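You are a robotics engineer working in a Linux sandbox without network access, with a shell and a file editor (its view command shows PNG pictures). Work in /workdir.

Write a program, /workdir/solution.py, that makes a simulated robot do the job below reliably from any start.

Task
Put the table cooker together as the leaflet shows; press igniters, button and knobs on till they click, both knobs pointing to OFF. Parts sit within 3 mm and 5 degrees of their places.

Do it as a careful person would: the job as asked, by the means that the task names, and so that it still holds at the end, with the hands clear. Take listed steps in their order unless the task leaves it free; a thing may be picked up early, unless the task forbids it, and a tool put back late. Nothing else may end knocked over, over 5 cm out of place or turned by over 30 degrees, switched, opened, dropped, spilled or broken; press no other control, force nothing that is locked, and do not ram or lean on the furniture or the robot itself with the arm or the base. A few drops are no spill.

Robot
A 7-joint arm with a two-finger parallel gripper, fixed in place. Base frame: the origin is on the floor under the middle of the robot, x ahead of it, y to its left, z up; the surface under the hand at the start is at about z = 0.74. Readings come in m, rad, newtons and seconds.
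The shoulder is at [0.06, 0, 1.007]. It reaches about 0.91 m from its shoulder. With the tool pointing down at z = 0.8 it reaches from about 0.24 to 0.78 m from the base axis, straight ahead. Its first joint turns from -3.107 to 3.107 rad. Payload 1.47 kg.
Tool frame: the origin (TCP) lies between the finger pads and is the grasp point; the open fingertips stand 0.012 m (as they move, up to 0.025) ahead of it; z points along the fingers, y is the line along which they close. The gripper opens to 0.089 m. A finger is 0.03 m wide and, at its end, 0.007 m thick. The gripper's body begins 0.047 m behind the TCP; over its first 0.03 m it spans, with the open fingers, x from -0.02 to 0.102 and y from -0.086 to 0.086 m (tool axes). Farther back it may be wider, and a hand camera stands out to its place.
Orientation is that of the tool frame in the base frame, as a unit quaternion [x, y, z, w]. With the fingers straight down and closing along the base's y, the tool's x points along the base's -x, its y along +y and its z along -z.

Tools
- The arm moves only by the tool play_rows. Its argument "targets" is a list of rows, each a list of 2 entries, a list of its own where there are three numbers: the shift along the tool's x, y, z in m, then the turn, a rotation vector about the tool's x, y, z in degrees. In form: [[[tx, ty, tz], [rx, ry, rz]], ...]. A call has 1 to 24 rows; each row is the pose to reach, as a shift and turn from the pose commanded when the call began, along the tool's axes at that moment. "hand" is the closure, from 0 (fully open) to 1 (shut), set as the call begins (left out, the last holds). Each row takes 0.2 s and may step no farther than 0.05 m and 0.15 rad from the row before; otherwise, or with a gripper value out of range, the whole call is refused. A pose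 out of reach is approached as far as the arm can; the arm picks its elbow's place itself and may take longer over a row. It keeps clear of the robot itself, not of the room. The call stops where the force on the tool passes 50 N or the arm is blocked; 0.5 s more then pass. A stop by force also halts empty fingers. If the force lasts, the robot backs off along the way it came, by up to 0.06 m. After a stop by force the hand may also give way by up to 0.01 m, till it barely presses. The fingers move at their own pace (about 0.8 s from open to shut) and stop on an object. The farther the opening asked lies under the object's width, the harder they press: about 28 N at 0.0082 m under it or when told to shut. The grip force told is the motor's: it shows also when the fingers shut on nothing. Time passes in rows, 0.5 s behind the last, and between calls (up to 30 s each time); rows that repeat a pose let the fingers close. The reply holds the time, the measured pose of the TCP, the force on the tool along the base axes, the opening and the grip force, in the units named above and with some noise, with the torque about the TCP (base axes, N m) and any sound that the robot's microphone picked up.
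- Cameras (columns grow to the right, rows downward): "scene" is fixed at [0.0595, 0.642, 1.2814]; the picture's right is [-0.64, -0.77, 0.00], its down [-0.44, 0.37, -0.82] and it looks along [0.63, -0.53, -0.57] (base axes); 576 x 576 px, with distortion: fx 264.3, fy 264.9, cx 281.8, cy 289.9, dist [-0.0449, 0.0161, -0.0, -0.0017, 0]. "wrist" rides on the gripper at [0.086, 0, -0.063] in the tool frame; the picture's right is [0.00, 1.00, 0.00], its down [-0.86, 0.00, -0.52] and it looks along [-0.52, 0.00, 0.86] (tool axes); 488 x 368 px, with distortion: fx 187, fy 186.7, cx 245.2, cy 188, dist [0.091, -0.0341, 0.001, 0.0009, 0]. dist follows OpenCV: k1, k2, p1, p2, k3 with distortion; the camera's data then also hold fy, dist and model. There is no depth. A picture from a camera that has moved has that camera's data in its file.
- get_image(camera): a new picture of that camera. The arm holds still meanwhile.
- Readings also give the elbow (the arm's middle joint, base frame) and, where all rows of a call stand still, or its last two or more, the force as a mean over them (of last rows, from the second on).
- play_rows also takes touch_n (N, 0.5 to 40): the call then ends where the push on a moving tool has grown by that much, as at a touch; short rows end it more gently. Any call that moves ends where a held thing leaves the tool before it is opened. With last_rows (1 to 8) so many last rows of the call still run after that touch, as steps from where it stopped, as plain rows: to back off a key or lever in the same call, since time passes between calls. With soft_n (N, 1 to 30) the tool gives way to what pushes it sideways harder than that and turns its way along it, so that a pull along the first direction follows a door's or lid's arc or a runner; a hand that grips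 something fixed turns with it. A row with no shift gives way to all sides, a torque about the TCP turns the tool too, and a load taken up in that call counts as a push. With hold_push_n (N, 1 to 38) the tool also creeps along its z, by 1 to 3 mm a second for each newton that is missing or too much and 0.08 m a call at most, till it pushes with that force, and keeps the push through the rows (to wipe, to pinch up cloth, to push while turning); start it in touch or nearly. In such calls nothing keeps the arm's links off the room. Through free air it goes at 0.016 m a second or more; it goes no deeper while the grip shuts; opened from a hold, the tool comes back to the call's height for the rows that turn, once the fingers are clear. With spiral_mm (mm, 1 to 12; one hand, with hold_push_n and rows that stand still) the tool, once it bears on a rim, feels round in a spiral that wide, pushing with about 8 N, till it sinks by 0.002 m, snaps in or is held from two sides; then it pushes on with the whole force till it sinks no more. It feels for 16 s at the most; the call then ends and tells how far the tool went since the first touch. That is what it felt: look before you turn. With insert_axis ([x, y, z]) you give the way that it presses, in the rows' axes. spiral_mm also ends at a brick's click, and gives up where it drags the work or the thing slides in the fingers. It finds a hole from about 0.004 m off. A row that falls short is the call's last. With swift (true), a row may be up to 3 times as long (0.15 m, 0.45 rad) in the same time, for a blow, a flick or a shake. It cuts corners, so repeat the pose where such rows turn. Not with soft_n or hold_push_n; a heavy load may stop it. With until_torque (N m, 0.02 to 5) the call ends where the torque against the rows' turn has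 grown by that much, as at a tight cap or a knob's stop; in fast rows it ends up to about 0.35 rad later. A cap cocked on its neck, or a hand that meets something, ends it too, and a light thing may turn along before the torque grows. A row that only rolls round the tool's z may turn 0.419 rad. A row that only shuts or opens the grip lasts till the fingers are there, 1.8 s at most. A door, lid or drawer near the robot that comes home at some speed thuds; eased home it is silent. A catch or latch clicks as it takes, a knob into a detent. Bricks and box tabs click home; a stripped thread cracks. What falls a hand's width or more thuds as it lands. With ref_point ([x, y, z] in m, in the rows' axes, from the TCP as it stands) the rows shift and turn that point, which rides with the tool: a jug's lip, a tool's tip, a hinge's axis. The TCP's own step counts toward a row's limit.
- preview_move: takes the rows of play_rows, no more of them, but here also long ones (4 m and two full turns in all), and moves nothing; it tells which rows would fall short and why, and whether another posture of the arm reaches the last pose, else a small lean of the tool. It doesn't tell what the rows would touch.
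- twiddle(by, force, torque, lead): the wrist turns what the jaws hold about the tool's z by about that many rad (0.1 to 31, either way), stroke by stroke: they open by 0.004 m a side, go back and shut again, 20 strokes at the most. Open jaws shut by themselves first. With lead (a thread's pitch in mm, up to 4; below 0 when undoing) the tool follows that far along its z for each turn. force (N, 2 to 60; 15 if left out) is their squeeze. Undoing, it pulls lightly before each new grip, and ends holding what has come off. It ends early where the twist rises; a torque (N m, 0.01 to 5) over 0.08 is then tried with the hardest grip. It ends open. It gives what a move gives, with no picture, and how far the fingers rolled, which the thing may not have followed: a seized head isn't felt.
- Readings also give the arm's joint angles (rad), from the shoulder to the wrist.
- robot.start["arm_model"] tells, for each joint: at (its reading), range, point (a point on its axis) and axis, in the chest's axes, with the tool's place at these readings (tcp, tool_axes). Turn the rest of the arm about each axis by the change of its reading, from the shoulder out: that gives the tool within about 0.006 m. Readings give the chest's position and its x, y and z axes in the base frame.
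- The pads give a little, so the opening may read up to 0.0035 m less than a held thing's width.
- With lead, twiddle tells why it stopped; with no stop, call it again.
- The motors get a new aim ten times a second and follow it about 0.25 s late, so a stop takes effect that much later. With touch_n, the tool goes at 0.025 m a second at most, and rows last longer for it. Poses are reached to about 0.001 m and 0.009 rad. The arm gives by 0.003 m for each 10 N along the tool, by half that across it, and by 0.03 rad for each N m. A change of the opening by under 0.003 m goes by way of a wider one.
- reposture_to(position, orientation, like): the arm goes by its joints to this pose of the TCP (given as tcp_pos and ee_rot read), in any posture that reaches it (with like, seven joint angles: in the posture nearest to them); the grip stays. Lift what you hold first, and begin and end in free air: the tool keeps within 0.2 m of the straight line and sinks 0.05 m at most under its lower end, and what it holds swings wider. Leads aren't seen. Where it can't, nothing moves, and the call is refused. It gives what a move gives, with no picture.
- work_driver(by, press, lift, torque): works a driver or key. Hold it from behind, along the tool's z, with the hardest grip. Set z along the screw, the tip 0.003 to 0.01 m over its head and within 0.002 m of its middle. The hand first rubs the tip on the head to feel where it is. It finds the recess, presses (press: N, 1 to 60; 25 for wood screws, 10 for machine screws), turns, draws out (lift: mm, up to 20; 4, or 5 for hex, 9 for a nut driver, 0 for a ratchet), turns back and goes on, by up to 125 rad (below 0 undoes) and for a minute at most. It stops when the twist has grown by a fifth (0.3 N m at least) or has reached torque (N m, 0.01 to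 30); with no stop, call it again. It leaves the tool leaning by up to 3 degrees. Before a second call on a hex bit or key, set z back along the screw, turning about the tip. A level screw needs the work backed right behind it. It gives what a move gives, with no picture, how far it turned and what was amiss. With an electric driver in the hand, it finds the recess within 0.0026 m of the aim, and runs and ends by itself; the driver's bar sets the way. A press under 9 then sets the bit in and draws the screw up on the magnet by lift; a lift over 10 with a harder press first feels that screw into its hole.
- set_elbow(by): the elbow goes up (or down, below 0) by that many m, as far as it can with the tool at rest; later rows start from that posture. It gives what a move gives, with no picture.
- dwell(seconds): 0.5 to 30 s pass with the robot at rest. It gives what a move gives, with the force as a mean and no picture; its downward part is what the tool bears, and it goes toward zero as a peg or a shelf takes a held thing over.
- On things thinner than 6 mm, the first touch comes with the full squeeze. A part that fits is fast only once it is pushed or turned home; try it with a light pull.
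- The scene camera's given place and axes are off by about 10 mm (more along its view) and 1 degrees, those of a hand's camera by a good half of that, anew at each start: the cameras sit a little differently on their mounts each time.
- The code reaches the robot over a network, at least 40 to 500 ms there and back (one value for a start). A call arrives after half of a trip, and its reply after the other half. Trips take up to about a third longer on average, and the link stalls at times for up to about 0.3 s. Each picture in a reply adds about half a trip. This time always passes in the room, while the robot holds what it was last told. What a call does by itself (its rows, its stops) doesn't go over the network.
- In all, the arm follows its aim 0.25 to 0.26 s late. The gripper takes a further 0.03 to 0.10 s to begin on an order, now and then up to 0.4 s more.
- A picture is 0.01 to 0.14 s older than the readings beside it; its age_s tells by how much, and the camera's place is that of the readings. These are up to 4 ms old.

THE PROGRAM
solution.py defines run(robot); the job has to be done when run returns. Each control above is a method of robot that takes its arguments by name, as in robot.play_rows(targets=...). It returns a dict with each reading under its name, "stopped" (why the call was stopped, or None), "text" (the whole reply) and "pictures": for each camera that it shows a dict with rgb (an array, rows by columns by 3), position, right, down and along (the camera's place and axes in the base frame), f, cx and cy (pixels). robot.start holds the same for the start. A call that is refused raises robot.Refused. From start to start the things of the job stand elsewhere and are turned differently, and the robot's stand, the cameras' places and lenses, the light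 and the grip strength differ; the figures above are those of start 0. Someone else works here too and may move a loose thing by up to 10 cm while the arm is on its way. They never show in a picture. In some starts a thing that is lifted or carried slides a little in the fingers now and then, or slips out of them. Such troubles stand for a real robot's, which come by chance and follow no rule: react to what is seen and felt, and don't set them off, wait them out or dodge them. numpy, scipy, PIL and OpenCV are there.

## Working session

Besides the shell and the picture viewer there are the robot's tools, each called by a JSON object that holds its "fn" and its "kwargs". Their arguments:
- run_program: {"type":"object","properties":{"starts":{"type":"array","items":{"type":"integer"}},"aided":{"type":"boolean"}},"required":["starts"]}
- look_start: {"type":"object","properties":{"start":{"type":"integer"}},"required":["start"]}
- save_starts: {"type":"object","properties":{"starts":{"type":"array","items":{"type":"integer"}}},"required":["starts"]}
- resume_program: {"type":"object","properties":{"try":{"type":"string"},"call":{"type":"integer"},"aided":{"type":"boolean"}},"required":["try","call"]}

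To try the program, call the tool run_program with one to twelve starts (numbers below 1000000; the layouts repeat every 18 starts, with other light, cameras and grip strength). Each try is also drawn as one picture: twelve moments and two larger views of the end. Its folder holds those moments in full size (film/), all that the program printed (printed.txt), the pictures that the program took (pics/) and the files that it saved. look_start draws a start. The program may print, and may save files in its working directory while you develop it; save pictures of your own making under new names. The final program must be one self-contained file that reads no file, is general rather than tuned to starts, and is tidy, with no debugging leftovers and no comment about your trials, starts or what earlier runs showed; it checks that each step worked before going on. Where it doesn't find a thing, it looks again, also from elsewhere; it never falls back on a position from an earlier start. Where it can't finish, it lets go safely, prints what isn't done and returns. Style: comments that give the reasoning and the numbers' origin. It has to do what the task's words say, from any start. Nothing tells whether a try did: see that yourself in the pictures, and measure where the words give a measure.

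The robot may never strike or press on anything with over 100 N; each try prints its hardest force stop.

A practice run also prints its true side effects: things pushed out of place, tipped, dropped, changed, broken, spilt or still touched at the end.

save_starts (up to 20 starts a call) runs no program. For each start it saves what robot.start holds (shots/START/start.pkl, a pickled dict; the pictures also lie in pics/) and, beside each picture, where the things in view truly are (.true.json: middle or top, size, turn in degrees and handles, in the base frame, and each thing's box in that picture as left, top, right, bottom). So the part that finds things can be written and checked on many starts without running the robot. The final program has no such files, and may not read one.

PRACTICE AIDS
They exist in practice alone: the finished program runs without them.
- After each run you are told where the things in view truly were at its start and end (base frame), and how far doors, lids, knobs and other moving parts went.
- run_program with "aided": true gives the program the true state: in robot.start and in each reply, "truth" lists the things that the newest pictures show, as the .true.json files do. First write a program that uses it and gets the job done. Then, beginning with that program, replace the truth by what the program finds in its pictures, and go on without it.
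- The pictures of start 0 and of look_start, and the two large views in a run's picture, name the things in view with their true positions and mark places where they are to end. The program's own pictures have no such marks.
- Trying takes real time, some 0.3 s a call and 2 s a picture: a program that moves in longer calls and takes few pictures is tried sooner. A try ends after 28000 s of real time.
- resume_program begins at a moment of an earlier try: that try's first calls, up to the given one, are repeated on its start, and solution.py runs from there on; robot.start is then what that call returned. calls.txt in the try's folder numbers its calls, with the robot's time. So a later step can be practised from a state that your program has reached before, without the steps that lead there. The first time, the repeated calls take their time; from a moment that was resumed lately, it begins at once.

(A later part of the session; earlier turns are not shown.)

```bash
cd /workdir/dev; cat src/a_geom.py src/b_models.py
```

```text
"""Assembles the two-burner table cooker in the order of its leaflet.

The hand camera is first calibrated on the cooker's top plate.  Every part is
then found by matching the edges of a solid model of it to the pictures, gripped
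in a way that is checked against a model of the table, measured again in the
hand, fitted by touch and looked at in its place.

Lengths are in metres and angles in radians, except in the models, which are
written in millimetres.  The models' sizes were measured in calibrated close-ups.
"""
import itertools
from contextlib import suppress
from functools import cached_property, lru_cache

import cv2
import numpy as np
from scipy import ndimage
from scipy.optimize import least_squares
from scipy.spatial.transform import Rotation

MM = 1e-3
DEG = np.pi / 180
UP = np.array([0.0, 0.0, 1.0])


class Trouble(Exception):
    """A step didn't work; the text says what was seen or felt."""


# ----------------------------------------------------------------- geometry

def norm(v):
    return np.sqrt(np.einsum("...i,...i", v, v))


def unit(v):
    return v / (norm(v)[..., None] + 1e-12)


def wrap(angle, period=2 * np.pi):
    return (angle + period / 2) % period - period / 2


def turn(vector):
    return Rotation.from_rotvec(vector).as_matrix()


def turn_vector(R):
    return Rotation.from_matrix(R).as_rotvec()


def spin(angle):
    c, s = np.cos(angle), np.sin(angle)
    return np.array([[c, -s, 0], [s, c, 0], [0, 0, 1]])


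def level(angle):
    """The level unit vector(s) with this heading."""
    return np.stack([np.cos(angle), np.sin(angle), np.zeros_like(angle, float)], -1)


def heading(v):
    return np.arctan2(v[1], v[0])


def angle_between(a, b):
    return np.arctan2(norm(np.cross(a, b)), a @ b)


def align(a, b):
    """The shortest turn from direction a to direction b."""
    return turn(unit(np.cross(a, b)) * angle_between(a, b))


class Pose:
    def __init__(self, p=(0, 0, 0), R=np.eye(3)):
        self.p, self.R = np.array(p, float), R

    def __matmul__(self, other):
        return Pose(self(other.p), self.R @ other.R)

    def __call__(self, points):
        return points @ self.R.T + self.p

    def local(self, points):
        return (points - self.p) @ self.R

    def inverse(self):
        return Pose(-self.p @ self.R, self.R.T)

    def shifted(self, by):
        return Pose(self.p + by, self.R)

    def raised(self, by):
        return self.shifted(by * UP)

    def varied(self, x):
        """Shifted by x[:3] and turned about its own origin by x[3:6], in the parent's axes."""
        return Pose(self.p + x[:3], turn(x[3:6]) @ self.R)

    @property
    def axis(self):
        return self.R[:, 2]

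    @property
    def tilt(self):
        return angle_between(self.axis, UP)

    @property
    def lying(self):
        return self.tilt > 55 * DEG


# ------------------------------------------------------------------- solids

SKIN = 0.2 * MM  # rays may graze a solid this deeply, or its own edges would count as hidden


def slab(start, step, low, high):
    """The stretch of t over which start + t * step lies between low and high."""
    step = np.where(np.abs(step) < 1e-9, 1e-9, step)
    a, b = (low - start) / step, (high - start) / step
    return np.minimum(a, b), np.maximum(a, b)


def box_distance(excess):
    """Signed distance to a box, from how far a point lies beyond its faces along each axis."""
    return norm(np.maximum(excess, 0)) + np.minimum(excess.max(-1), 0)


class Tube:
    """An upright tube from radius r0 to r1 (a cylinder if r0 is 0)."""

    def __init__(self, r0, r1, z0, z1, at=(0, 0)):
        self.r0, self.r1, self.z0, self.z1 = (v * MM for v in (r0 or -r1, r1, z0, z1))
        self.at, self.top = np.array(at) * MM, self.z1

    def distance(self, X):
        r, z = norm(X[..., :2] - self.at), X[..., 2]
        return box_distance(np.stack([np.maximum(self.r0 - r, r - self.r1),
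                                      np.maximum(self.z0 - z, z - self.z1)], -1))

    def hides(self, X, eye):
        ray = eye - X
        t0, t1 = slab(X[:, 2], ray[:, 2], self.z0 + SKIN, self.z1 - SKIN)
        t0, t1 = np.maximum(t0, 0), np.minimum(t1, 1)
        start, step = X[:, :2] - self.at, ray[:, :2]
        closest = np.clip(-(start * step).sum(1) / ((step * step).sum(1) + 1e-12), t0, t1)
        r0, r1, least = (norm(start + step * t[:, None]) for t in (t0, t1, closest))
        return (t0 < t1) & (least < self.r1 - SKIN) & (np.maximum(r0, r1) > self.r0 + SKIN)

    def surface(self, gap):
        radii = {r for r in (self.r0, self.r1) if r > 0}
        points = np.vstack([circle(r, z, gap)[0] for r in radii for z in spread(self.z0, self.z1, gap)])
        return points + [*self.at, 0]


class Box:
    def __init__(self, x0, x1, y0, y1, z0, z1, R=np.eye(3)):
        corners = np.array([[x0, y0, z0], [x1, y1, z1]]) * MM
        self.low, self.high, self.R, self.top = corners.min(0), corners.max(0), R, corners[:, 2].max()

    def distance(self, X):
        X = X @ self.R
        return box_distance(np.maximum(self.low - X, X - self.high))

    def hides(self, X, eye):
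        t0, t1 = slab(X @ self.R, (eye - X) @ self.R, self.low + SKIN, self.high - SKIN)
        return np.maximum(t0.max(1), 0) < np.minimum(t1.min(1), 1)

    def surface(self, gap):
        grid = np.stack(np.meshgrid(*(spread(a, b, gap) for a, b in zip(self.low, self.high))), -1).reshape(-1, 3)
        return grid[((grid == self.low) | (grid == self.high)).any(1)] @ self.R.T


def spread(a, b, gap):
    return np.linspace(a, b, int(np.ceil(abs(b - a) / gap)) + 1)


def circle(r, z, gap):
    """Points on a level circle, and their tangents."""
    count = max(12, int(2 * np.pi * r / gap))
    a = np.arange(count) * 2 * np.pi / count
    return r * level(a) + z * UP, level(a + np.pi / 2)


def stroke(a, b, gap):
    """Points on a straight edge, and their tangents."""
    count = max(1, round(norm(b - a) / gap))
    t = (np.arange(count)[:, None] + 0.5) / count
    return a + t * (b - a), np.tile(unit(b - a), (count, 1))


def outline(corners, R=np.eye(3)):
    corners = np.array(corners, float) @ R.T
    return list(zip(corners[:-1], corners[1:]))


def plate(profile, half, R=np.eye(3)):
    """The edges on both faces of an upright plate with this (x, z) profile."""
    return [edge for y in (-half, half) for edge in outline([(x, y, z) for x, z in profile], R)]


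class Shape:
    """A union of solids, with the circles (r, z[, x, y]) and lines that show as edges in a picture."""

    def __init__(self, solids, circles=(), lines=(), gap=2.5):
        self.solids, self.circles, self.gap = solids, circles, gap * MM
        pieces = [(np.zeros((0, 3)), np.zeros((0, 3)))]
        for r, z, *at in circles:
            points, tangents = circle(r * MM, z * MM, self.gap)
            pieces.append((points + np.array([*(at or (0, 0)), 0]) * MM, tangents))
        pieces += [stroke(a * MM, b * MM, self.gap) for a, b in lines]
        self.points, self.tangents = (np.vstack(column) for column in zip(*pieces))

    def distance(self, X):
        return np.min([solid.distance(X) for solid in self.solids], 0)

    def hides(self, X, eye):
        return np.any([solid.hides(X, eye) for solid in self.solids], 0)

    @cached_property
    def surface(self):
        return np.vstack([solid.surface(5 * MM) for solid in self.solids])

    @cached_property
    def radius(self):
        return norm(self.surface[:, :2]).max()

    @cached_property
    def height(self):
        return self.surface[:, 2].max()

    @cached_property
    def bounds(self):
        return self.surface.min(0), self.surface.max(0)

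    def edges(self, eye):
        """The edge points seen from the eye, the flanks of tall cylinders included, and their tangents."""
        pieces = [(self.points, self.tangents)]
        for tube in self.solids:
            if isinstance(tube, Tube) and tube.z1 - tube.z0 > 5 * MM and tube.r1 > 4 * MM and not tube.at.any():
                half = np.arccos(tube.r1 / max(norm(eye[:2]), tube.r1))
                for foot in tube.r1 * level(heading(eye) + np.array([-half, half])):
                    pieces.append(stroke(foot + tube.z0 * UP, foot + tube.z1 * UP, self.gap))
        points, tangents = (np.vstack(column) for column in zip(*pieces))
        # An edge that points at the eye shrinks to nothing in the picture.
        keep = ~self.hides(points, eye) & (norm(np.cross(tangents, unit(eye - points))) > 0.35)
        return points[keep], tangents[keep]


class Body:
    """A shape at a pose."""

    def __init__(self, shape, pose):
        self.shape, self.pose = shape, pose

    def clearance(self, X, enough=0.03):
        """The least distance to these points, as far as it is under enough."""
        X, (low, high) = self.pose.local(X), self.shape.bounds
        X = X[((X > low - enough) & (X < high + enough)).all(1)]
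        return min(self.shape.distance(X).min(), enough) if len(X) else enough

    def heights(self, X):
        """The height of the body's top over each of these points, or 0 beside it; its tilt is left out."""
        X, z = self.pose.local(X * [1, 1, 0] + self.pose.p * UP), np.zeros(len(X))
        near = norm(X[:, :2]) < self.shape.radius + MM
        for solid in self.shape.solids if near.any() else ():
            under = solid.distance(X[near] * [1, 1, 0] + solid.top * UP) < 1e-6
            z[near] = np.maximum(z[near], under * (self.pose.p[2] + solid.top))
        return z

    def hides(self, X, eye):
        X, eye = self.pose.local(X), self.pose.local(eye)
        t0, t1 = slab(X, eye - X, *self.shape.bounds)
        hidden = np.maximum(t0.max(1), 0) < np.minimum(t1.min(1), 1)
        if hidden.any():
            hidden[hidden] = self.shape.hides(X[hidden], eye)
        return hidden


# ------------------------------------------------------------------- models
# The cooker's frame lies in the middle of its top plate: x to the back, y to the left, z up.

TABLE_Z = 0.74          # given; the calibration measures it anew
COOKER_HEIGHT = 0.060
BOARD_HEIGHT = 0.008
WELL_X, WELL_Y = 22, 85
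PIN_X = WELL_X - 28.5   # the igniter's pin stands in front of the jet
STEM_X = -82            # the stems of the knobs and of the button
FLOOR = -14             # of the wells
FOOT_CIRCLE = 63.5      # the four holes that take a pan support's feet
QUARTERS = np.arange(4) * np.pi / 2
SIDES = (1, -1)


def cooker_shape():
    solids = [Box(-110, 110, -170, 170, -60, FLOOR), Box(110, 124, -136, -124, -45, -30),
              Box(-110, WELL_X - 48, -170, 170, FLOOR, 0), Box(WELL_X + 48, 110, -170, 170, FLOOR, 0),
              Box(-110, 110, -37, 37, FLOOR, 0), Tube(0, 3, 0, 8, (STEM_X, 0))]
    circles = []
    for side in SIDES:
        well = (WELL_X, side * WELL_Y)
        solids += [Box(-110, 110, side * (WELL_Y + 48), side * 170, FLOOR, 0), Tube(47.3, 70, FLOOR, 0, well),
                   Tube(0, 3, 0, 8, (STEM_X, side * WELL_Y)), Tube(0, 9 + 1.5 * side, FLOOR, 2, well)]
        circles.append((47.3, 0, *well))
        circles += [(4, 0, *(well + FOOT_CIRCLE * level(a)[:2])) for a in QUARTERS]
    rim = outline([(110, 170, 0), (-110, 170, 0), (-110, -170, 0), (110, -170, 0), (110, 170, 0)])
    return Shape(solids, circles, rim, gap=5)


COOKER = cooker_shape()

# The leaflet is a sheet of 420 x 300 mm that leans back by 30 degrees on a prop.  Its frame lies
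# in the middle of its lower edge, with x to the back.
LEAFLET_LEAN = turn([0, 30 * DEG, 0])


def leaflet_shape(half):
    """The sheet, its flat foot and the space of its prop."""
    solids = [Box(0, 4, -half, half, 0, 300, LEAFLET_LEAN), Box(0, 195, -210, 210, 0, 4),
              Box(0, 45, -165, 165, 0, 255, turn([0, 40 * DEG, 0])), Box(40, 195, -165, 165, 0, 60)]
    rim = outline([(0, 210, 0), (0, 210, 300), (0, -210, 300), (0, -210, 0), (0, 210, 0)], LEAFLET_LEAN)
    return Shape(solids, lines=rim, gap=8)


LEAFLET = leaflet_shape(210)
# The middles of its eleven red drawings, in mm along the sheet (to the left, upward).
DRAWINGS = [(s, h) for s in (148, 50, -50, -150) for h in (218, 130)] + [(148, 45), (25, 48), (-125, 46)]


def fingertip(width):
    """How far the fingertips stand ahead of the TCP: their 55 mm links swing from 12 mm to 25 mm."""
    return 0.012 + np.sqrt(0.055 ** 2 - (width / 2 - 0.009) ** 2) - 0.042


BOARD = Shape([Box(-175, 175, -130, 130, 0, 8)],
              lines=outline([(175, 130, 8), (-175, 130, 8), (-175, -130, 8), (175, -130, 8), (175, 130, 8)]), gap=8)


def gripper_shape(width):
    """The hand in the tool frame, as boxes around what the scene camera shows of it."""
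    tip, half = fingertip(width) / MM, width / 2 / MM
    solids = [Box(-30, 30, -53, 53, -72, -100), Box(-38, 38, -50, 50, -100, -175),
              Box(70, 104, -20, 20, -47, -95), Box(30, 80, -7, 7, -80, -130)]
    for s in SIDES:
        solids += [Box(-15, 15, s * half, s * (half + 7), tip, tip - 19),
                   Box(-15.5, 15.5, s * half, s * (half + 13), tip - 19, tip - 44),
                   Box(-20, 20, s * max(half - 12, 0), s * (half + 24), tip - 44, tip - 58),
                   Box(-20, 20, 0, s * (half + 42), tip - 58, tip - 100)]
    return Shape(solids)


def drip_ring():
    return Shape([Tube(35.4, 37.6, 0, 12.7), Tube(37.6, 46, 0, 2), Tube(45.9, 46.5, 0, 10.5), Tube(45.9, 57.8, 10.5, 12.5)],
                 [(35.4, 0), (35.4, 12.7), (37.6, 12.7), (45.9, 12.5), (57.8, 12.2)], gap=5)


def pan_support():
    solids, lines = [Tube(60.5, 66.2, 8.5, 13)], []
    for a in QUARTERS:
        solids += [Box(34, 67, -2.8, 2.8, 31.6, 41, spin(a)), Box(61, 67, -2.8, 2.8, 13, 31.6, spin(a)),
                   Tube(0, 2.5, 0, 8.5, FOOT_CIRCLE * level(a)[:2])]
        lines += plate([(61, 13), (61, 31.6), (34, 31.6), (34, 41), (67, 41), (67, 13)], 2.8, spin(a))
    return Shape(solids, [(60.5, 8.5), (60.5, 13), (66.2, 8.5), (66.2, 13)], lines, gap=5)


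def gas_knob():
    bar = plate([(-14.7, 8.2), (-14.7, 20.6), (14.7, 20.6), (14.7, 8.2)], 5.6)
    bar += [outline([(x, -5.6, 20.6), (x, 5.6, 20.6)])[0] for x in (-14.7, 14.7)]
    return Shape([Tube(0, 15.7, 0, 8.2), Box(-14.7, 14.7, -5.6, 5.6, 8.2, 20.6)], [(15.7, 0), (15.7, 8.2)], bar)


# Colours against the bare table's in the same light, as logarithms of green, red : green and green : blue,
# each with its spreads.
WHITE = (0.33, 0, 0), (0.2, 0.1, 0.12)
METAL = (0.05, 0.02, 0.03), (0.45, 0.1, 0.14)
BRASS = (0.03, 0.2, 0.87), (0.7, 0.2, 0.42)
BLACK = (-1.0, 0, 0.03), (0.4, 0.12, 0.2)
BLUE = (-0.2, -0.36, -0.45), (0.4, 0.2, 0.2)
BOARD_COLOURS = ((-0.15, -0.25, 0.22), (0.6, 0.1, 0.1)), ((0.3, 0.05, 0.48), (0.6, 0.12, 0.14))
GROUNDS = np.array([(0, 0, 0)] + [colour[0] for colour in BOARD_COLOURS])
LIGHT = -0.8, 0.15  # from deep in the hand's shadow to the brightest part of the table

ALL_ROUND = np.arange(24) * 15 * DEG


class Pinch:
    """A way to take a part: the pads close along one of the headings on a spot of this width.  The spot lies
    at height z, and by aside (along the closing line, across it) off the part's axis.  The fingers' lowest
    corner goes one of the depths below the spot; the first is the best."""

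    def __init__(self, width, z, depths, headings=ALL_ROUND, aside=(0, 0), cost=0.0):
        self.width, self.depths, self.headings, self.cost = width * MM, np.array(depths) * MM, headings, cost
        self.spot = np.array([*aside, z]) * MM


class Kind:
    """A sort of part.  It stands on its frame's origin with z up, on a foot of this radius.  Its colour
    shows on the circle face (r, z).  Unless it is round, it looks the same after a turn by period."""

    def __init__(self, name, count, shape, colour, face, foot, pinches, period=0):
        self.name, self.count, self.shape, self.colour, self.pinches = name, count, shape, colour, pinches
        self.face, self.foot, self.period = circle(*np.array(face) * MM, 0.02)[0], foot * MM, period
        self.round_shape = Shape([s for s in shape.solids if isinstance(s, Tube)], shape.circles, gap=shape.gap / MM)
        self.rolls = bool(not period and shape.height > shape.radius)  # tall enough to stay on its side

    def coloured(self, pose):
        """Points that show its colour at this pose."""
        return pose(np.outer(np.linspace(0.2, 0.7, 6), self.shape.height * UP) if pose.lying else self.face)


def burner_body(size, r, neck):
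    shape = Shape([Tube(0, r, 0, 21.5), Tube(5.6, neck, 21.5, 27)],
                  [(r, 0.3), (r, 21.5), (neck, 21.5), (neck - 0.7, 27), (5.6, 27)])
    return Kind(f"{size} burner body", 1, shape, METAL, ((r + neck) / 2, 21.5), r, [Pinch(2 * r, 19.5, (6, 9, 4))])


def flame_crown(size, r, bore):
    shape = Shape([Tube(bore, r, 0, 11.9)], [(r, 0.8), (r, 11.7), (bore, 11.9), (bore, 0)])
    return Kind(f"{size} flame crown", 1, shape, BRASS, (bore + 3.5, 11.9), r - 1, [Pinch(2 * r, 9, (6, 7.3, 4.5))])


def flame_cap(size, r, spigot):
    shape = Shape([Tube(0, spigot, 0, 7), Tube(0, r, 7, 10.4)], [(r - 0.1, 7), (r + 0.1, 10.4)])
    return Kind(f"{size} flame cap", 1, shape, BLACK, (0.75 * r, 10.4), spigot, [Pinch(2 * r, 8.8, (4, 5.5, 7))])


IGNITER = Kind("igniter", 2, Shape([Tube(0, 5.1, 0, 17.8), Tube(0, 0.8, 17.8, 21)], [(5.1, 0.2), (5.1, 17.8)], gap=1.5),
               WHITE, (2.8, 17.8), 5.1, [Pinch(10.2, 15.5, (7, 9, 5))])
# The ring is wider than the jaws: one finger goes into its hole, the other outside of its flange.
RING = Kind("drip ring", 2, drip_ring(), METAL, (52, 12.5), 46, [Pinch(25.5, 11.5, (5, 7, 9.8), aside=(45, 0))])
BODIES = burner_body("large", 20.9, 13.8), burner_body("small", 17, 9.8)
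CROWNS = flame_crown("large", 28, 14.5), flame_crown("small", 22, 10.5)
CAPS = flame_cap("large", 28.8, 13.5), flame_cap("small", 22.8, 9.5)
SUPPORT = Kind("pan support", 2, pan_support(), BLACK, (63.3, 13), 63.5,
               [Pinch(5.6, 37, (9, 12, 6), QUARTERS, aside=(0, 50))], np.pi / 2)
# A knob's white mark points along its x.  It is taken across its bar, or else by the bar's ends.
KNOB = Kind("gas knob", 2, gas_knob(), BLACK, (11, 10), 15.7,
            [Pinch(11.2, 18, (7.5, 6, 4.5), QUARTERS[1::2]), Pinch(29.4, 18, (7.5, 6), QUARTERS[::2], cost=0.35)], np.pi)
BUTTON = Kind("spark button", 1, Shape([Tube(0, 9.7, 0, 14)], [(9.7, 0.6), (9.7, 14)], gap=2),
              BLUE, (5, 14), 9.7, [Pinch(19.8, 11.5, (7.5, 9, 5))])
KINDS = (SUPPORT, RING, *CROWNS, *CAPS, *BODIES, KNOB, BUTTON, IGNITER)


class Seat:
    """A part's place in the cooker's frame.  If it misses its hole, it comes to rest higher by entry."""

    def __init__(self, kind, x, side, z, entry, clicks=False):
        self.kind, self.entry, self.clicks = kind, entry * MM, clicks
        self.part, self.attempts, self.tried = None, 0, []  # what sits here; the tool's poses in the attempts
        self.pose = Pose(np.array([x, side * WELL_Y, z]) * MM)
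        self.name = {1: "left ", 0: "", -1: "right "}[side if kind.count > 1 else 0] + kind.name
        # OFF is printed behind each knob, along the cooker's x.
        self.yaws = {KNOB: [0.0], SUPPORT: QUARTERS}.get(kind, ALL_ROUND)


def leaflet_steps():
    """The leaflet's steps 2 to 9 in their order; the large burner is the left one."""
    def pair(kinds, x, z, entry, clicks=False):
        return [Seat(kind, x, side, z, entry, clicks) for kind, side in zip(kinds, SIDES)]

    return (pair([IGNITER] * 2, PIN_X, FLOOR, 9, clicks=True) + pair([RING] * 2, WELL_X, -11, 11)
            + pair(BODIES, WELL_X, FLOOR, 15) + pair(CROWNS, WELL_X, 8, 5.5) + pair(CAPS, WELL_X, 14, 6)
            + pair([SUPPORT] * 2, WELL_X, -7.5, 7.5) + pair([KNOB] * 2, STEM_X, 0, 8, clicks=True)
            + [Seat(BUTTON, STEM_X, 0, 0, 8, clicks=True)])
```

```bash
cd /workdir/dev; cat src/g_parts.py
```

```text
# ------------------------------------------------------------ finding the parts

PLAUSIBLE = 0.27  # a true part scores from 0.35 up, shadows and the table's rim mostly under 0.25


def best_views(views, point, screens, count):
    """The views that show the point nearest and most from above."""
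    def nearness(view):
        return unit(view.camera.p - point)[2] / norm(view.camera.p - point)

    views = sorted(views, key=nearness, reverse=True)[:count + 3]
    merits = np.array([nearness(view) * view.sees(point + grid(0.012, 0.012, 0.024), screens).mean() for view in views])
    return [views[i] for i in np.argsort(-merits)[:count] if merits[i] > 0.45 * merits.max()]


def colour_match(kind, pose, views, table, screens):
    """How much of the part's face has the right colour, from 0 to 1; highlights may spoil half of it.
    The table around the part tells how deep a shadow lies on it."""
    around = pose(kind.shape.height / 2 * UP) + (kind.shape.radius + 7 * MM) * level(ALL_ROUND)
    around[:, 2] = table.heights(around, []) + MM
    matches = []
    for view in views:
        own, ground = (sample(view.shades, view.project(points))[view.sees(points, hiding) > 0] for points, hiding
                       in ((kind.coloured(pose), screens), (around, [*screens, Body(kind.shape, pose)])))
        matches += list(table.likeness(own, kind.colour, table.light(ground)))
    return np.percentile(matches, 65) if matches else 0.0


def fallen_poses(kind, area, table, screens):
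    """For each attitude in which a fallen part may rest, its origins and axes when it is let down on the
    points of the area's grid.  It stays tilted only on uneven ground; elsewhere the origin is not a number."""
    gap = norm(area[1, 0] - area[0, 0])
    rim = int(np.hypot(kind.shape.radius, kind.shape.height) / gap) + 1
    wider = np.pad(area, ((rim, rim), (rim, rim), (0, 0)), "reflect", reflect_type="odd")
    ground = table.heights(wider.reshape(-1, 3), screens).reshape(wider.shape[:2])
    size = 2 * int(kind.shape.radius / gap) + 3
    even = (ndimage.maximum_filter(ground, size) == ndimage.minimum_filter(ground, size))[rim:-rim, rim:-rim]
    steps = np.array([area[1, 0] - area[0, 0], area[0, 1] - area[0, 0]]).T / gap ** 2
    middle = kind.shape.height / 2 * UP
    for tilt, count in [(0, 1), (9, 6), (18, 10), (28, 12)] + [(90, 24)] * kind.rolls:
        for yaw in np.arange(count) * 2 * np.pi / count:
            R = turn(tilt * DEG * level(yaw))
            points, z = (kind.round_shape.surface - middle) @ R.T, np.zeros(area.shape[:2])
            for (i, j), low in zip(np.round(points @ steps).astype(int) + rim, points[:, 2]):
                z = np.maximum(z, ground[i:i + z.shape[0], j:j + z.shape[1]] - low)
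            z[even & (tilt % 90 > 0)] = np.nan
            origins = np.column_stack([area.reshape(-1, 3)[:, :2], z.ravel()]) - R @ middle
            yield origins, np.tile(R[:, 2], (len(origins), 1))


def edge_map(kind, origins, axes, tiles, table):
    """How well the edges fit a part of this kind at each of these origins and axes.  Within a tile,
    those with nearly the same axis and height share one outline."""
    scores = np.zeros(len(origins))
    keys = np.round(np.column_stack([axes[:, :2] / 0.09, (origins[:, 2] - table.z) / 0.03])) @ [1, 100, 10000]
    for members, views in tiles:
        for key in np.unique(keys[members][np.isfinite(keys[members])]):
            group = members[keys[members] == key]
            R = align(UP, axes[group].mean(0))
            face = origins[group, None] + kind.coloured(Pose(R=R))[::len(kind.face) // 4]
            group = group[table.likeness(sample(views[0].shades, views[0].project(face)), kind.colour).max(1) > 0.12]
            if len(group):
                pose = Pose(origins[group].mean(0), R)
                match, seen = np.sum([edge_scores(kind.round_shape, pose, view, origins[group] - pose.p, (), 50)
                                      for view in views], 0)
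                scores[group] = match / (seen + 0.4)
    return scores


def rests_flat(kind, pose, table, screens):
    """Whether the ground under the part's middle is the highest under it, and it rests on that ground.
    A pan support needs even ground under all of its feet."""
    middle = pose(kind.shape.height / 2 * UP)
    inner, outer = (table.heights(middle + r * level(ALL_ROUND), screens) for r in (0.35 * kind.foot, kind.foot + 2 * MM))
    lowest = pose(kind.shape.surface)[:, 2].min()
    return ((outer if kind is SUPPORT else inner).min() > max(inner.max(), outer.max()) - 0.1 * MM
            and abs(lowest - inner.max()) < 2.5 * MM and abs(wrap(pose.tilt, np.pi / 2)) < 3 * DEG)


def laid_flat(kind, pose, table, screens):
    """A lying part's pose, made level and let down to the ground under its middle."""
    middle = pose(kind.shape.height / 2 * UP)
    middle[2] = table.heights(middle[None], screens)[0] + kind.shape.radius
    R = align(pose.axis, level(heading(pose.axis))) @ pose.R
    return Pose(middle - kind.shape.height / 2 * R[:, 2], R)


def fit_part(kind, pose, views, table, screens):
    """The part with its pose refined.  Its score tells how well the edges and the colour agree."""
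    def refine(pose):
        flat = rests_flat(kind, pose, table, screens)
        sway = 0.002 if flat or kind is IGNITER and not pose.lying else min(0.12, 3 * MM / kind.foot)
        spreads = [0.004, 0.004, 0.0002 if flat else 0.002, sway, sway, 0.1 if kind.period or pose.lying else 1e-5]
        return fit_pose(kind.shape, pose, views, spreads, (3, 2, 1.5, 1), screens)

    pose, shares = refine(pose)
    if pose.lying:  # the pads reach only 4 mm below its axis, and pictures may tell its height no better
        flat = refine(laid_flat(kind, pose, table, screens))
        pose, shares = flat if flat[1][:, 0].mean() > shares[:, 0].mean() - 0.2 else (pose, shares)
    if kind is KNOB and mark_contrast(pose, views) < 0:
        pose = Pose(pose.p, pose.R @ spin(np.pi))
    if kind is IGNITER and pose.lying and groove_contrast(pose, views) < 0:
        pose = Pose(pose(18 * MM * UP), spin(np.pi) @ pose.R)
    share = shares[:, 0] @ shares[:, 1] / (shares[:, 1].sum() + 0.2)
    return Part(kind, pose, views, share * colour_match(kind, pose, views, table, screens) ** 0.5)


def line_contrast(line, aside, views):
    """How much brighter a line of points shows than its neighbours to both sides, summed over the views."""
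    total = 0.0
    for view in views:
        middle, left, right = (sample(view.shades, view.project(line + k * aside))[:, 0].mean() for k in (0, 1, -1))
        total += (middle - (left + right) / 2) * view.sees(line).min()
    return total


def mark_contrast(pose, views):
    """How much better a white line shows on the half of the knob's bar along its x than on the other."""
    line = np.linspace([4, 0, 20.6], [12, 0, 20.6], 9) * MM
    return sum(half * line_contrast(pose(line * [half, 1, 1]), 3.5 * MM * pose.R[:, 1], views) for half in SIDES)


def groove_contrast(pose, views):
    """How much better the dark groove round a lying igniter shows 11.2 mm from its foot than as far from its top."""
    total = 0.0
    for view in views:
        across = unit(np.cross(pose.axis, view.camera.p - pose.p))
        arc = 5.1 * MM * level(spread(-0.5, 0.5, 0.25))[:, :2] @ [np.cross(across, pose.axis), across]
        for sign, z in ((-1, 11.2), (1, 6.6)):
            total += sign * line_contrast(pose(z * MM * UP) + arc, 2 * MM * pose.axis, [view])
    return total


def sightings(kinds, views, table, area, screens, spare=3, fallen=False):
    """Likely parts of these kinds on the area's grid, the best first.  None of them run into each other.
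    They stand on the table or on a board; if fallen, they may lie on anything and in any way."""
    points = area.reshape(-1, 3)
    vacant = np.arange(len(points))
    if not fallen:
        vacant = vacant[np.all([body.shape.distance(body.pose.local(points)) > 0.003 for body in table.fixtures], 0)]
    tops = np.column_stack([points[:, :2], table.heights(points, [table.cooker]) + 0.015])
    keys = np.floor(points[vacant, :2] / 0.06) @ [1, 100]
    tiles = [vacant[keys == key] for key in np.unique(keys)]
    tiles = [(members, best_views(views, tops[members].mean(0), table.fixtures, 2 + fallen)) for members in tiles]
    found = []
    for kind in kinds:
        peaks = []
        for origins, axes in fallen_poses(kind, area, table, screens) if fallen else [table.resting(points, kind.foot)]:
            scores = edge_map(kind, origins, axes, [tile for tile in tiles if tile[1]], table)
            best = (scores == ndimage.maximum_filter(scores.reshape(area.shape[:2]), 7).ravel()) & (scores > 0.12)
            peaks += zip(scores[best], origins[best], axes[best])
        # The kinds come by size.  What clearly is a larger part is not searched for smaller ones.
        taken = screens + [part for part in found if part.score > 0.4 and part.shape.radius > 1.5 * kind.shape.radius]
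        hopefuls = []
        for score, origin, axis in sorted(peaks, key=lambda peak: -peak[0]):
            part = Part(kind, Pose(origin, align(UP, axis)))
            if len(hopefuls) < 20 + 20 * fallen and (fallen or not any(part.overlaps(other) for other in taken)):
                part.views = best_views(views, part.middle, table.fixtures, 4)
                if part.views:
                    part.score = score * colour_match(kind, part.pose, part.views, table, screens) ** 0.5
                    hopefuls.append(part)
        for part in sorted(hopefuls, key=lambda part: -part.score)[:kind.count + spare]:
            if kind.period:
                turns = turns_about(part.pose.axis, kind.period / 2 / DEG, 4 if kind is SUPPORT else 12)
                part.pose = best_match(kind.shape, part.pose, part.views, grid(2 * MM, 2 * MM, MM), turns, screens)[0]
            found.append(fit_part(kind, part.pose, part.views, table, screens))
    chosen = []
    for part in sorted(found, key=lambda part: -part.score):
        if part.score > PLAUSIBLE and not any(part.overlaps(other) for other in ([] if fallen else screens) + chosen):
            chosen.append(part)
    return chosen
```

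```bash
cd /workdir/dev; cat src/i_job.py
```

```text
# -------------------------------------------------------------------- the job

# Turn, forward lean and sideways lean (degrees) of the hand for the calibration's views.
CALIBRATION_VIEWS = (150, 0, 0), (90, 25, 0), (30, 0, 20), (-30, 30, 0), (-90, 0, -20), (-150, 0, 0)
# What the survey looks at (mm, cooker's frame); each view covers about 0.2 m all round.
SURVEY_SPOTS = (230, 350), (40, 330), (-130, 380), (-160, 190), (-160, 0), (-160, -190), (-130, -380), (40, -330), (230, -350)
ATTEMPTS = 10


class Job:
    def __init__(self, robot):
        self.robot, self.arm, self.table = robot, Arm(robot), Table()
        self.mover = Mover(self.arm, self.table)
        self.planner = Planner(self.mover)
        self.seats, self.hold_width = leaflet_steps(), None

    # ---- looking

    def find_cooker(self):
        """Finds the cooker and the leaflet, and calibrates the hand camera."""
        arm, table, start = self.arm, self.table, self.robot.start
        first = [View(start["pictures"]["scene"]), View(start["pictures"]["wrist"], arm.mount, start)]
        rough, score = spot_cooker(first, table.z + COOKER_HEIGHT)
        for bearing in np.array([0, 50, -50]) * DEG:
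            if score < 0.3:
                high = Pose(0.42 * level(bearing) + (table.z + 0.42) * UP, hand_down(bearing, -0.5 * level(bearing + np.pi / 2)))
                arm.follow(arm.rows_to(arm.pose.raised(high.p[2] - arm.pose.p[2])))
                arm.follow(arm.rows_to(high))
                first += [arm.look(), arm.look_scene()]
                rough, score = spot_cooker(first, table.z + COOKER_HEIGHT)
        if score < 0.3:
            raise Trouble("no cooker is to be seen")
        table.cooker, table.frame = Body(COOKER, rough), rough
        side, views = -np.sign(arm.angles[6]) or 1, []
        for swing, pitch, sway in np.array(CALIBRATION_VIEWS) * DEG:
            yaw = arm.bearing(rough.p) + side * swing
            R = hand_down(yaw, sway * level(yaw) - pitch * level(yaw + np.pi / 2))
            with suppress(NoWay):
                self.mover.travel(Pose(rough.p - R @ (np.array([-0.08, 0, 0.225]) + arm.mount.camera.p), R))
                views.append(arm.look())
        table.frame = table.cooker.pose = calibrate(arm.mount, views, rough)
        table.z = table.cooker.pose.p[2] - COOKER_HEIGHT
        first[1].update()
        leaflet = spot_leaflet(first + views, table.cooker.pose)
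        if leaflet:
            table.leaflet = Body(LEAFLET, leaflet)
            fit_leaflet(views, table)
        return views

    def survey(self, more_views=(), offset=(0, 0), missing=None):
        """Looks over the whole table and notes the boards and every loose part; a missing kind also if it has fallen."""
        table, cooker = self.table, self.table.cooker.pose
        spots = [cooker(np.array([x + offset[0], y + offset[1] * np.sign(y), -50]) * MM) for x, y in SURVEY_SPOTS]
        if norm(spots[-1] - self.arm.pose.p) < norm(spots[0] - self.arm.pose.p):
            spots.reverse()
        views = [view for view in (self.mover.look_at(spot, 0.25) for spot in spots) if view]
        if table.grey is None:
            table.grey = table_grey(views, table)
        if table.leaflet:
            fit_leaflet([*views, *more_views], table)
        table.boards = list(find_boards(views, table))
        table.parts = [part for part in table.parts if part.seat]
        area = cooker(grid(0.31, 0.56, 2.5 * MM) + [0.06, 0, -0.045])
        table.parts += sightings(self.wanted(), [*views, *more_views], table, area, table.screens())
        if missing:
            fallen = sightings([missing], views, table, area, table.screens(), 8, fallen=True)
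            table.parts += [part for part in fallen if not any(other.kind is missing and part.overlaps(other)
                                                               for other in table.parts)][:3]

    def wanted(self):
        return [kind for kind in KINDS if any(seat.kind is kind and not seat.part for seat in self.seats)]

    def search_around(self, point, span):
        """Takes a new look at the loose parts around a point, where something is not as it was."""
        table = self.table
        point = np.array([*point[:2], table.z + 0.015])
        views = self.mover.close_ups(point, 0.24)
        if views:
            table.parts = [part for part in table.parts if part.seat or np.abs(part.pose.p - point)[:2].max() > span - 0.01]
            table.parts += sightings(self.wanted(), views, table, point + grid(span, span, 2.5 * MM), table.screens(), 1)

    def search_fallen(self, kind, point, span):
        """Looks around a point for a part that may lie in any way.  Notes it and returns it, or None."""
        table = self.table
        point = np.array([*point[:2], table.heights(point[None], [table.cooker])[0] + 0.01])
        views = self.mover.close_ups(point, 0.13 + span + kind.shape.radius / 2)
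        area = point + grid(span, span, 1.5 * MM if span < 0.03 else 2.5 * MM)
        found = sightings([kind], views, table, area, table.screens(), 8, fallen=True) if views else []
        found = [part for part in found if not any(other.kind is kind and norm(other.middle - part.middle) < 8 * MM
                                                   for other in table.parts)]
        log("fallen", [(np.round(p.middle, 3).tolist(), round(p.pose.tilt / DEG), round(heading(p.pose.axis) / DEG), round(p.score, 2)) for p in found[:3]])
        if found and found[0].score > 0.33:
            found[0].inspected = span < 0.03
            table.parts.append(found[0])
            return found[0]
        return None

    def inspect(self, part):
        """Looks at a doubtful part closely; returns what is really there, or None."""
        self.table.parts.remove(part)
        return self.search_fallen(part.kind, part.middle, 0.018)

    def locate(self, seat):
        """A loose part for this seat.  If none is known, the table is surveyed again, from other places."""
        for offset in ((0, 0), (50, 40), (-30, -60), None):
            while loose := [part for part in self.table.parts if part.kind is seat.kind and not part.seat]:
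                part = max(loose, key=lambda part: min(part.score, 0.5) - 0.1 * norm(part.pose.p - self.seat_pose(seat).p))
                if part.inspected or part.score > 0.45 and part.kind is not IGNITER:
                    return part
                self.inspect(part)
            if offset:
                print(f"No loose {seat.kind.name} is known; looking over the table again.")
                self.survey(offset=offset, missing=seat.kind)
        raise Hopeless(f"no loose {seat.kind.name} is to be found")

    def still_there(self, part, view):
        """False if the view shows the part's place well, and no such part on it."""
        match, seen = edge_scores(part.shape, part.pose, view, grid(3 * MM, 3 * MM, MM).reshape(-1, 3), self.table.screens(part))
        near = norm(part.pose.p - view.camera.p) < (0.2 if part.kind is IGNITER else 0.27)
        return not (near and seen.mean() > 0.6 and (match / (seen + 0.05)).max() < 0.14)

    def seat_pose(self, seat):
        return self.table.cooker.pose @ seat.pose

    def follow_cooker(self, view):
        """Notes where the cooker now stands; it is loose, and may have been pushed.  Returns how it has moved."""
        table, before = self.table, self.table.cooker.pose
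        screens = [part for part in table.parts if part.seat or part is self.mover.held]
        pose, shares = fit_pose(COOKER, before, [view], np.array(FLAT) / 8, (3, 2, 1.5), screens)
        log("cooker", np.round(before.local(pose.p) / MM, 1), np.round(shares, 2))
        if shares[0, 0] < 0.4:
            self.arm.shift(0.12 * UP)
            views = [self.arm.look()]
            rough = spot_cooker([*views, self.arm.look_scene()], before.p[2])[0]
            fits = [fit_pose(COOKER, best_match(COOKER, start, views, grid(0.024, 0.024, 1.5 * MM), turns_about(UP, 6, 1.5))[0],
                             views, FLAT, (3, 2, 1.5)) for start in (before, rough)]
            pose, shares = max(fits, key=lambda fit: fit[1][0, 0])
            if shares[0, 0] < 0.4:
                raise Trouble("the cooker is not to be made out")
        if norm(pose.p - before.p) < 1.3 * MM and angle_between(pose.R[:, 0], before.R[:, 0]) < 0.6 * DEG:
            return Pose()
        table.cooker.pose, moved = pose, pose @ before.inverse()
        for part in table.parts:
            if part.seat:
                part.pose = moved @ part.pose
        return moved

    # ---- handling

    def hover(self, part, grip):
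        """Goes over the part with the fingers ready and measures its pose from there.  Returns whether
        the grip still suits: a knob, for one, may turn out to point the other way."""
        tool, table = part.pose @ grip.tool, self.table
        self.mover.travel(tool.shifted(HOVER * rising(tool)), hand=closure(grip.opening(APPROACH_GAP)))
        view, screens = self.arm.look(), table.screens(part)
        gone = [other for other in table.parts if not other.seat and not self.still_there(other, view)]
        table.parts = [other for other in table.parts if other not in gone]
        for other in gone:
            if other.score > 0.45 or other is part:
                self.search_around(other.pose.p, 0.125)
                raise Trouble(f"the {other.kind.name} was no longer where it had been seen")
        if seen_edges(part.shape, part.pose, view, screens)[2] < 0.4:
            return True
        start = best_match(part.shape, part.pose, [view], grid(4 * MM, 4 * MM, 0.8 * MM), screens=screens)[0]
        seen = fit_part(part.kind, part.pose, [view] + part.views[:2], table, screens)
        if norm(start.p - part.pose.p) > 2.5 * MM:
            seen = max(seen, fit_part(part.kind, start, [view], table, screens), key=lambda fit: fit.score)
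        log("hover", np.round((seen.pose.p - part.pose.p) / MM, 1), round(seen.pose.tilt / DEG), round(part.score, 2), round(seen.score, 2), len(seen.views))
        if seen.score < PLAUSIBLE:
            if not self.inspect(part):
                self.search_around(part.pose.p, 0.125)
            raise Trouble("from close by it didn't look as before")
        before, part.pose, part.views = part.pose, seen.pose, seen.views
        return norm(seen.pose.p - before.p) < 3 * MM and norm(turn_vector(seen.pose.R @ before.R.T)) < 8 * DEG

    def pick(self, part, grip):
        arm, tool = self.arm, part.pose @ grip.tool
        way = rising(tool)
        arm.follow(arm.rows_to(tool.shifted(0.03 * way), 0.015))
        arm.settle(tool.p + 0.03 * way, MM)
        touched = arm.shift(tool.p - arm.pose.p, 4 * MM, touch_n=6)
        if not touched:
            arm.settle(tool.p, 0.7 * MM)
        if norm(tool.p - arm.pose.p) > 2.5 * MM:
            log("short by", np.round((tool.p - arm.pose.p) / MM, 1), touched)
            arm.shift(HOVER * way)
            if touched:
                self.search_around(part.pose.p, 0.125)
            raise Trouble("the fingers met something on their way down" if touched else "the arm fell short of it")
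        arm.set_hand(0)
        log("grip", round(arm.width / MM, 1), round(grip.width / MM, 1), np.round(tool.local(arm.pose.p) / MM, 1), arm.reply["ft_force"])
        if abs(arm.width + MM - grip.width) > 3.5 * MM:
            found, part.inspected, part.score = arm.width, False, 0.4
            arm.set_hand(max(grip.opening(APPROACH_GAP), found + 0.006))
            arm.shift(HOVER * way)
            self.search_around(part.pose.p, 0.125)
            raise Trouble(f"the fingers closed to {found / MM:.0f} mm instead of {grip.width / MM:.0f} mm")
        # The pads centre the part between them; along them it stays where it stood.
        off = arm.pose.local(part.pose(grip.spot)) - grip.part(grip.spot)
        self.mover.held, self.mover.grip = part, grip.slid(np.array([off[0], 0, off[2], 0, 0, 0]))
        self.hold_width = arm.width
        arm.shift(0.015 * way, 5 * MM)
        arm.shift((HOVER - 0.015) * UP, 0.02)

    def measure_grip(self, view):
        """Measures how the part sits in the fingers: it can slide along the pads and turn about their
        line.  Returns whether it has done so."""
        part, grip, tool = self.mover.held, self.mover.grip, view.tool
        if abs(self.arm.width - self.hold_width) > 4 * MM:
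            raise Lost("the fingers have closed on less than they held")
        slides = grid(8 * MM, 6 * MM, MM).reshape(-1, 3)[:, [0, 2, 1]] + 2 * MM * UP
        starts = []
        for pivot in spread(-20 * DEG, 20 * DEG, 4 * DEG):
            match, seen = edge_scores(part.shape, tool @ grip.slid(np.array([0, 0, 0, 0, pivot, 0])).part, view,
                                      slides @ tool.R.T, count=160)
            scores = match / np.maximum(seen, 0.4) - 8 * norm(slides) - 0.2 * abs(pivot)
            starts.append((scores.max(), np.array([*slides[scores.argmax()], 0, pivot, 0])))
        fits = []
        # One view tells depth poorly: a pose far from the expected one has to fit clearly better to be believed.
        for start, handicap in ((np.zeros(6), 0), (max(starts, key=lambda start: start[0])[1], 0.17)):
            x, shares = fit_edges(part.shape, [view], lambda x, view: (tool @ grip.slid(start + x).part, view.camera),
                                  [0.002, 0.0005, 0.001, 0.02, 0.05, 0.02], (3, 2, 1.5, 1))
            fits.append((shares[0, 0] - handicap, start + x))
        merit, x = max(fits, key=lambda fit: fit[0])
        moved = norm(grip.slid(x).part(part.shape.surface) - grip.part(part.shape.surface)).mean()
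        log("in hand", np.round([f[0] for f in fits], 2), np.round(x[:3] / MM, 1), np.round(x[3:] / DEG, 1), round(moved / MM, 1))
        if merit < 0.2:
            raise Trouble("it is not to be made out in the fingers")
        # A small part in the fingers' shadow is measured to 1.5 mm; where it stood, it was to 0.3 mm.
        if moved > 1.8 * MM or part.shape.radius > 0.04:
            self.mover.grip = grip.slid(x)
        part.pose = tool @ self.mover.grip.part
        if part.kind is KNOB and mark_contrast(part.pose, [view]) < -0.2:
            raise Trouble("its mark is at the other end")
        return moved > 2.5 * MM

    def carry(self, plan, lift):
        """Takes the held part over its goal, till it has come there without sliding; returns the view."""
        mover = self.mover
        for _ in range(4):
            mover.travel((plan.goal @ mover.grip.tool).raised(lift))
            view = self.arm.look()
            if not self.measure_grip(view):
                return view
            tool = plan.goal @ mover.grip.tool
            if mover.room(tool.raised(plan.drop + 2 * MM), self.arm.width, [mover.held]) < 0 or not mover.reaches(tool, 0):
                break
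        raise Trouble("it has slid in the fingers")

    def lower(self, tool, height):
        """Lowers the tool till it touches, at most to this height over the pose; returns its height over it."""
        self.arm.shift((tool.p[2] + height - self.arm.pose.p[2]) * UP, 1.5 * MM, touch_n=3)
        return self.arm.pose.p[2] - tool.p[2]

    def insert(self, seat, plan):
        """One try at setting the held part into its seat; returns whether it is in."""
        arm = self.arm
        plan.goal = self.follow_cooker(self.carry(plan, seat.entry + 0.022)) @ plan.goal
        tool, depth = plan.goal @ self.mover.grip.tool, plan.drop or -2 * MM
        if norm((tool.p - arm.pose.p)[:2]) > 0.01:
            return False
        over = tool.raised(seat.entry + 5 * MM)
        arm.follow(arm.rows_to(over, 0.01))
        arm.settle(over.p)
        log("over", np.round((arm.pose.p - over.p) / MM, 1), np.round(turn_vector(arm.pose.R @ tool.R.T) / DEG, 1))
        arm.clicked = False
        height = self.lower(tool, depth)
        log("touch", round(height / MM, 1), "drop", round(plan.drop / MM, 1), arm.clicked)
        # A part that stops this high rests on the rim of its hole, or of its pin.
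        rim = max(seat.entry - (4 if seat.clicks else 2.5) * MM, plan.drop + 1.8 * MM)
        if not arm.clicked and rim < height < seat.entry + 4 * MM:
            arm.play([arm.pose] * 4, hold_push_n=12, spiral_mm=4, insert_axis=(-UP @ arm.pose.R).tolist())
            height = arm.pose.p[2] - tool.p[2]
            log("spiral", np.round((arm.pose.p - tool.p) / MM, 1), arm.clicked, arm.reply["stopped"][:60] if arm.reply["stopped"] else None)
        if seat.clicks:
            home = arm.clicked or height < seat.entry - 2 * MM and self.press_home(tool)
        else:
            if plan.drop + 1.5 * MM < height < seat.entry - 2 * MM:
                height = self.lower(tool, depth)
            home = height < seat.entry - 1.5 * MM
        if home:
            self.ease_off()
        else:
            arm.shift(0.02 * UP, 2 * MM, touch_n=8)
        return home

    def press_home(self, tool):
        """Presses the held part down till it clicks.  Without a click it may be beside its pin, so it gets a
        light pull; if it holds, it may still be jammed askew, so it is gripped afresh and pressed once more."""
        arm = self.arm
        for afresh in (False, True):
            if afresh:
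                arm.set_hand(self.mover.grip.opening(1.5 * MM))
                self.lower(tool, 1.5 * MM)
                arm.set_hand(0)
            arm.shift((tool.p[2] - 6 * MM - arm.pose.p[2]) * UP, MM, touch_n=20)
            log("push", np.round((arm.pose.p - tool.p) / MM, 1), arm.clicked, arm.reply["ft_force"])
            if arm.clicked:
                return True
            self.ease_off()
            pulled = arm.shift(6 * MM * UP, MM, touch_n=5)
            log("pull", np.round((arm.pose.p - tool.p) / MM, 1), pulled)
            if not pulled:
                return False
        return arm.pose.p[2] - tool.p[2] < 4 * MM

    def ease_off(self):
        """Takes back what the arm has given (3 mm for 10 N), or it would spring down as the fingers open."""
        for _ in range(3):
            push = self.arm.reply["ft_force"][2]
            if push > 4:
                self.arm.shift((push - 2) * 0.3 * MM * UP)

    def release(self):
        part, grip, arm = self.mover.held, self.mover.grip, self.arm
        part.pose, part.views, part.inspected, part.score = arm.pose @ grip.part, [], False, 0.4
        arm.set_hand(grip.opening(RELEASE_GAP))
        self.mover.held = None
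        arm.shift(0.015 * UP, 5 * MM)
        arm.shift((HOVER - 0.015) * UP, 0.02)

    def set_down(self, plan):
        """Puts the held part on a free place."""
        tool = plan.goal @ self.mover.grip.tool
        self.mover.travel(tool.raised(0.025))
        log("set down", round(self.lower(tool, plan.drop - 3 * MM) / MM, 1), plan.drop)
        self.release()

    def in_place(self, seat, views):
        """Whether the views show the part in its seat.  Seen at a slant, a part that sits too high seems shifted."""
        kind, goal, screens = seat.kind, seat.part.pose, self.table.screens(seat.part)
        start = best_match(kind.shape, goal, views, grid(8 * MM, 8 * MM, MM), screens=screens)[0]
        sway = min(0.05, 2 * MM / kind.foot) if kind is not IGNITER else 0.01
        fits = [fit_pose(kind.shape, pose, views, [0.002, 0.002, 0.0002, sway, sway, 0.1 if kind.period else 1e-5],
                         (2, 1.5, 1), screens) for pose in (goal, start)]
        pose, shares = fits[0] if fits[0][1][:, 0].mean() > fits[1][1][:, 0].mean() - 0.1 else fits[1]
        off, turned = norm(pose.p - goal.p), norm(turn_vector(pose.R @ goal.R.T))
        log("seated", np.round(goal.local(pose.p) / MM, 1), np.round(turn_vector(pose.R @ goal.R.T) / DEG, 1), np.round([f[1][:, 0].mean() for f in fits], 2), round(mark_contrast(pose, views), 2) if kind is KNOB else "")
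        return (shares[:, 0].mean() > 0.25 and off < 3 * MM and turned < 4.5 * DEG
                and (kind is not KNOB or mark_contrast(pose, views) > 0))

    def check(self, seat, views):
        """Whether a fitted part sits; in doubt it is looked at from more sides.  If not, it counts as loose again."""
        part = seat.part
        if self.in_place(seat, views) or self.in_place(seat, self.mover.close_ups(part.middle, 0.16) or views):
            return True
        if seat.clicks:
            raise Hopeless(f"the {seat.name} has clicked on, but doesn't look right")
        seat.part = part.seat = None
        self.inspect(part)
        return False

    def review(self, near=None):
        """Looks again at the loose parts of both burners, or of one that is near a point, as far as they
        lie open to view.  Returns whether any has been knocked out of its seat."""
        knocked = False
        for side in SIDES:
            well = self.table.cooker.pose(np.array([WELL_X, side * WELL_Y, 10]) * MM)
            seats = [seat for seat in self.seats if seat.part and not seat.clicks and seat.pose.p[1] * side > 0]
            if not seats or near is not None and norm((near - well)[:2]) > 0.13:
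                continue
            views = self.mover.close_ups(well, 0.2)
            if views:
                self.follow_cooker(views[len(views) // 2])
            for seat in seats:
                screens = self.table.screens(seat.part)
                shown = [view for view in views if seen_edges(seat.kind.shape, seat.part.pose, view, screens)[2] > 0.45]
                log("review", seat.name, len(shown))
                if shown and not self.check(seat, shown):
                    print(f"The {seat.name} is no longer in its place.")
                    knocked = True
        return knocked

    def fit(self, seat):
        """One go at a seat: either the part goes in, or it is brought to where it can be gripped for that."""
        part, tried = self.locate(seat), seat.tried
        for _ in range(3):
            plan, direct = self.planner.plan_move(part, seat, tried)
            tool = part.pose @ plan.grip.tool
            log(seat.name, "direct" if direct else "halt", "R", round(norm(part.pose.p[:2]), 2), "tilt", round(part.pose.tilt / DEG), "lean", round(angle_between(tool.axis, -UP) / DEG), round(angle_between((plan.goal @ plan.grip.tool).axis, -UP) / DEG), "roll", round(self.arm.roll(tool), 1), round(self.arm.roll(plan.goal @ plan.grip.tool), 1), np.round(plan.goal.p, 3))
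            tried.append(tool)
            if self.hover(part, plan.grip):
                break
            tried.pop()
        else:
            raise Trouble("each look showed it differently")
        self.pick(part, plan.grip)
        if not direct:
            self.carry(plan, 0.04)
            self.set_down(plan)
            tried.clear()
        elif any(self.insert(seat, plan) for _ in range(3)):
            self.release()
            seat.part, part.seat, part.pose = part, seat, plan.goal
            if not self.check(seat, [self.arm.look()]):
                raise Trouble("it doesn't sit in its place")
        else:
            raise Trouble("it didn't go into its place")

    def free_hand(self, lost):
        """Looks for a part that has slipped out, or puts away what is still held."""
        part, mover = self.mover.held, self.mover
        if part and not lost:
            plan = self.planner.plan_put_away(part, mover.grip)
            if not plan:
                raise Hopeless(f"there is no free place for the {part.kind.name}")
            with suppress(Lost):
                return self.set_down(plan)
        if part:
            # The loss is told a moment late, so the part lies somewhat back along the way.
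            point = (self.arm.pose @ mover.grip.part).p
            back = (part.pose.p - point) * [1, 1, 0]
            log("lost at", np.round(point, 3), self.arm.width)
            mover.held = None
            self.table.parts.remove(part)
            self.arm.shift(0.03 * UP, hand=0)
            self.search_fallen(part.kind, point + unit(back) * min(norm(back), 0.06), 0.1)

    def recover(self, trouble):
        """After a step that went wrong: frees the hand, and looks at what the mishap may have moved."""
        where, touched = self.arm.pose.p, self.mover.held or isinstance(trouble, Bump)
        self.free_hand(isinstance(trouble, Lost))
        if isinstance(trouble, Bump):
            self.search_around(where, 0.125)
        if touched:
            self.review(where)

    @property
    def open_seats(self):
        return [seat for seat in self.seats if not seat.part]

    def assemble(self):
        """Fills the seats in their order, till a last look finds every part in its place."""
        trouble = None
        while self.open_seats or self.review():
            seat = self.open_seats[0]
            seat.attempts += 1
            if seat.attempts > ATTEMPTS:
                raise Hopeless(f"{ATTEMPTS} attempts at the {seat.name} have failed")
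            try:
                if trouble:
                    self.recover(trouble)
                trouble = None
                self.fit(self.open_seats[0])
            except Hopeless:
                raise
            except Trouble as error:
                print(f"{seat.name}: {error}")
                trouble = error

    def withdraw(self):
        """Leaves the hand empty and well above everything."""
        with suppress(Trouble):
            if self.mover.held:
                self.arm.shift(-0.25 * UP, 0.01, touch_n=3)
                self.release()
        with suppress(Trouble):
            self.arm.shift(max(self.table.z + 0.25 - self.arm.pose.p[2], 0) * UP, 0.02)


def log(*words):
    print("  ", *words)


def run(robot):
    job = Job(robot)
    try:
        job.survey(job.find_cooker())
        job.assemble()
    except (Trouble, robot.Refused) as trouble:
        print(f"Stopping: {trouble}")
    job.withdraw()
    names = ", ".join(seat.name for seat in job.open_seats)
    print(f"Not done: {names}." if names else "The cooker is assembled.")
```

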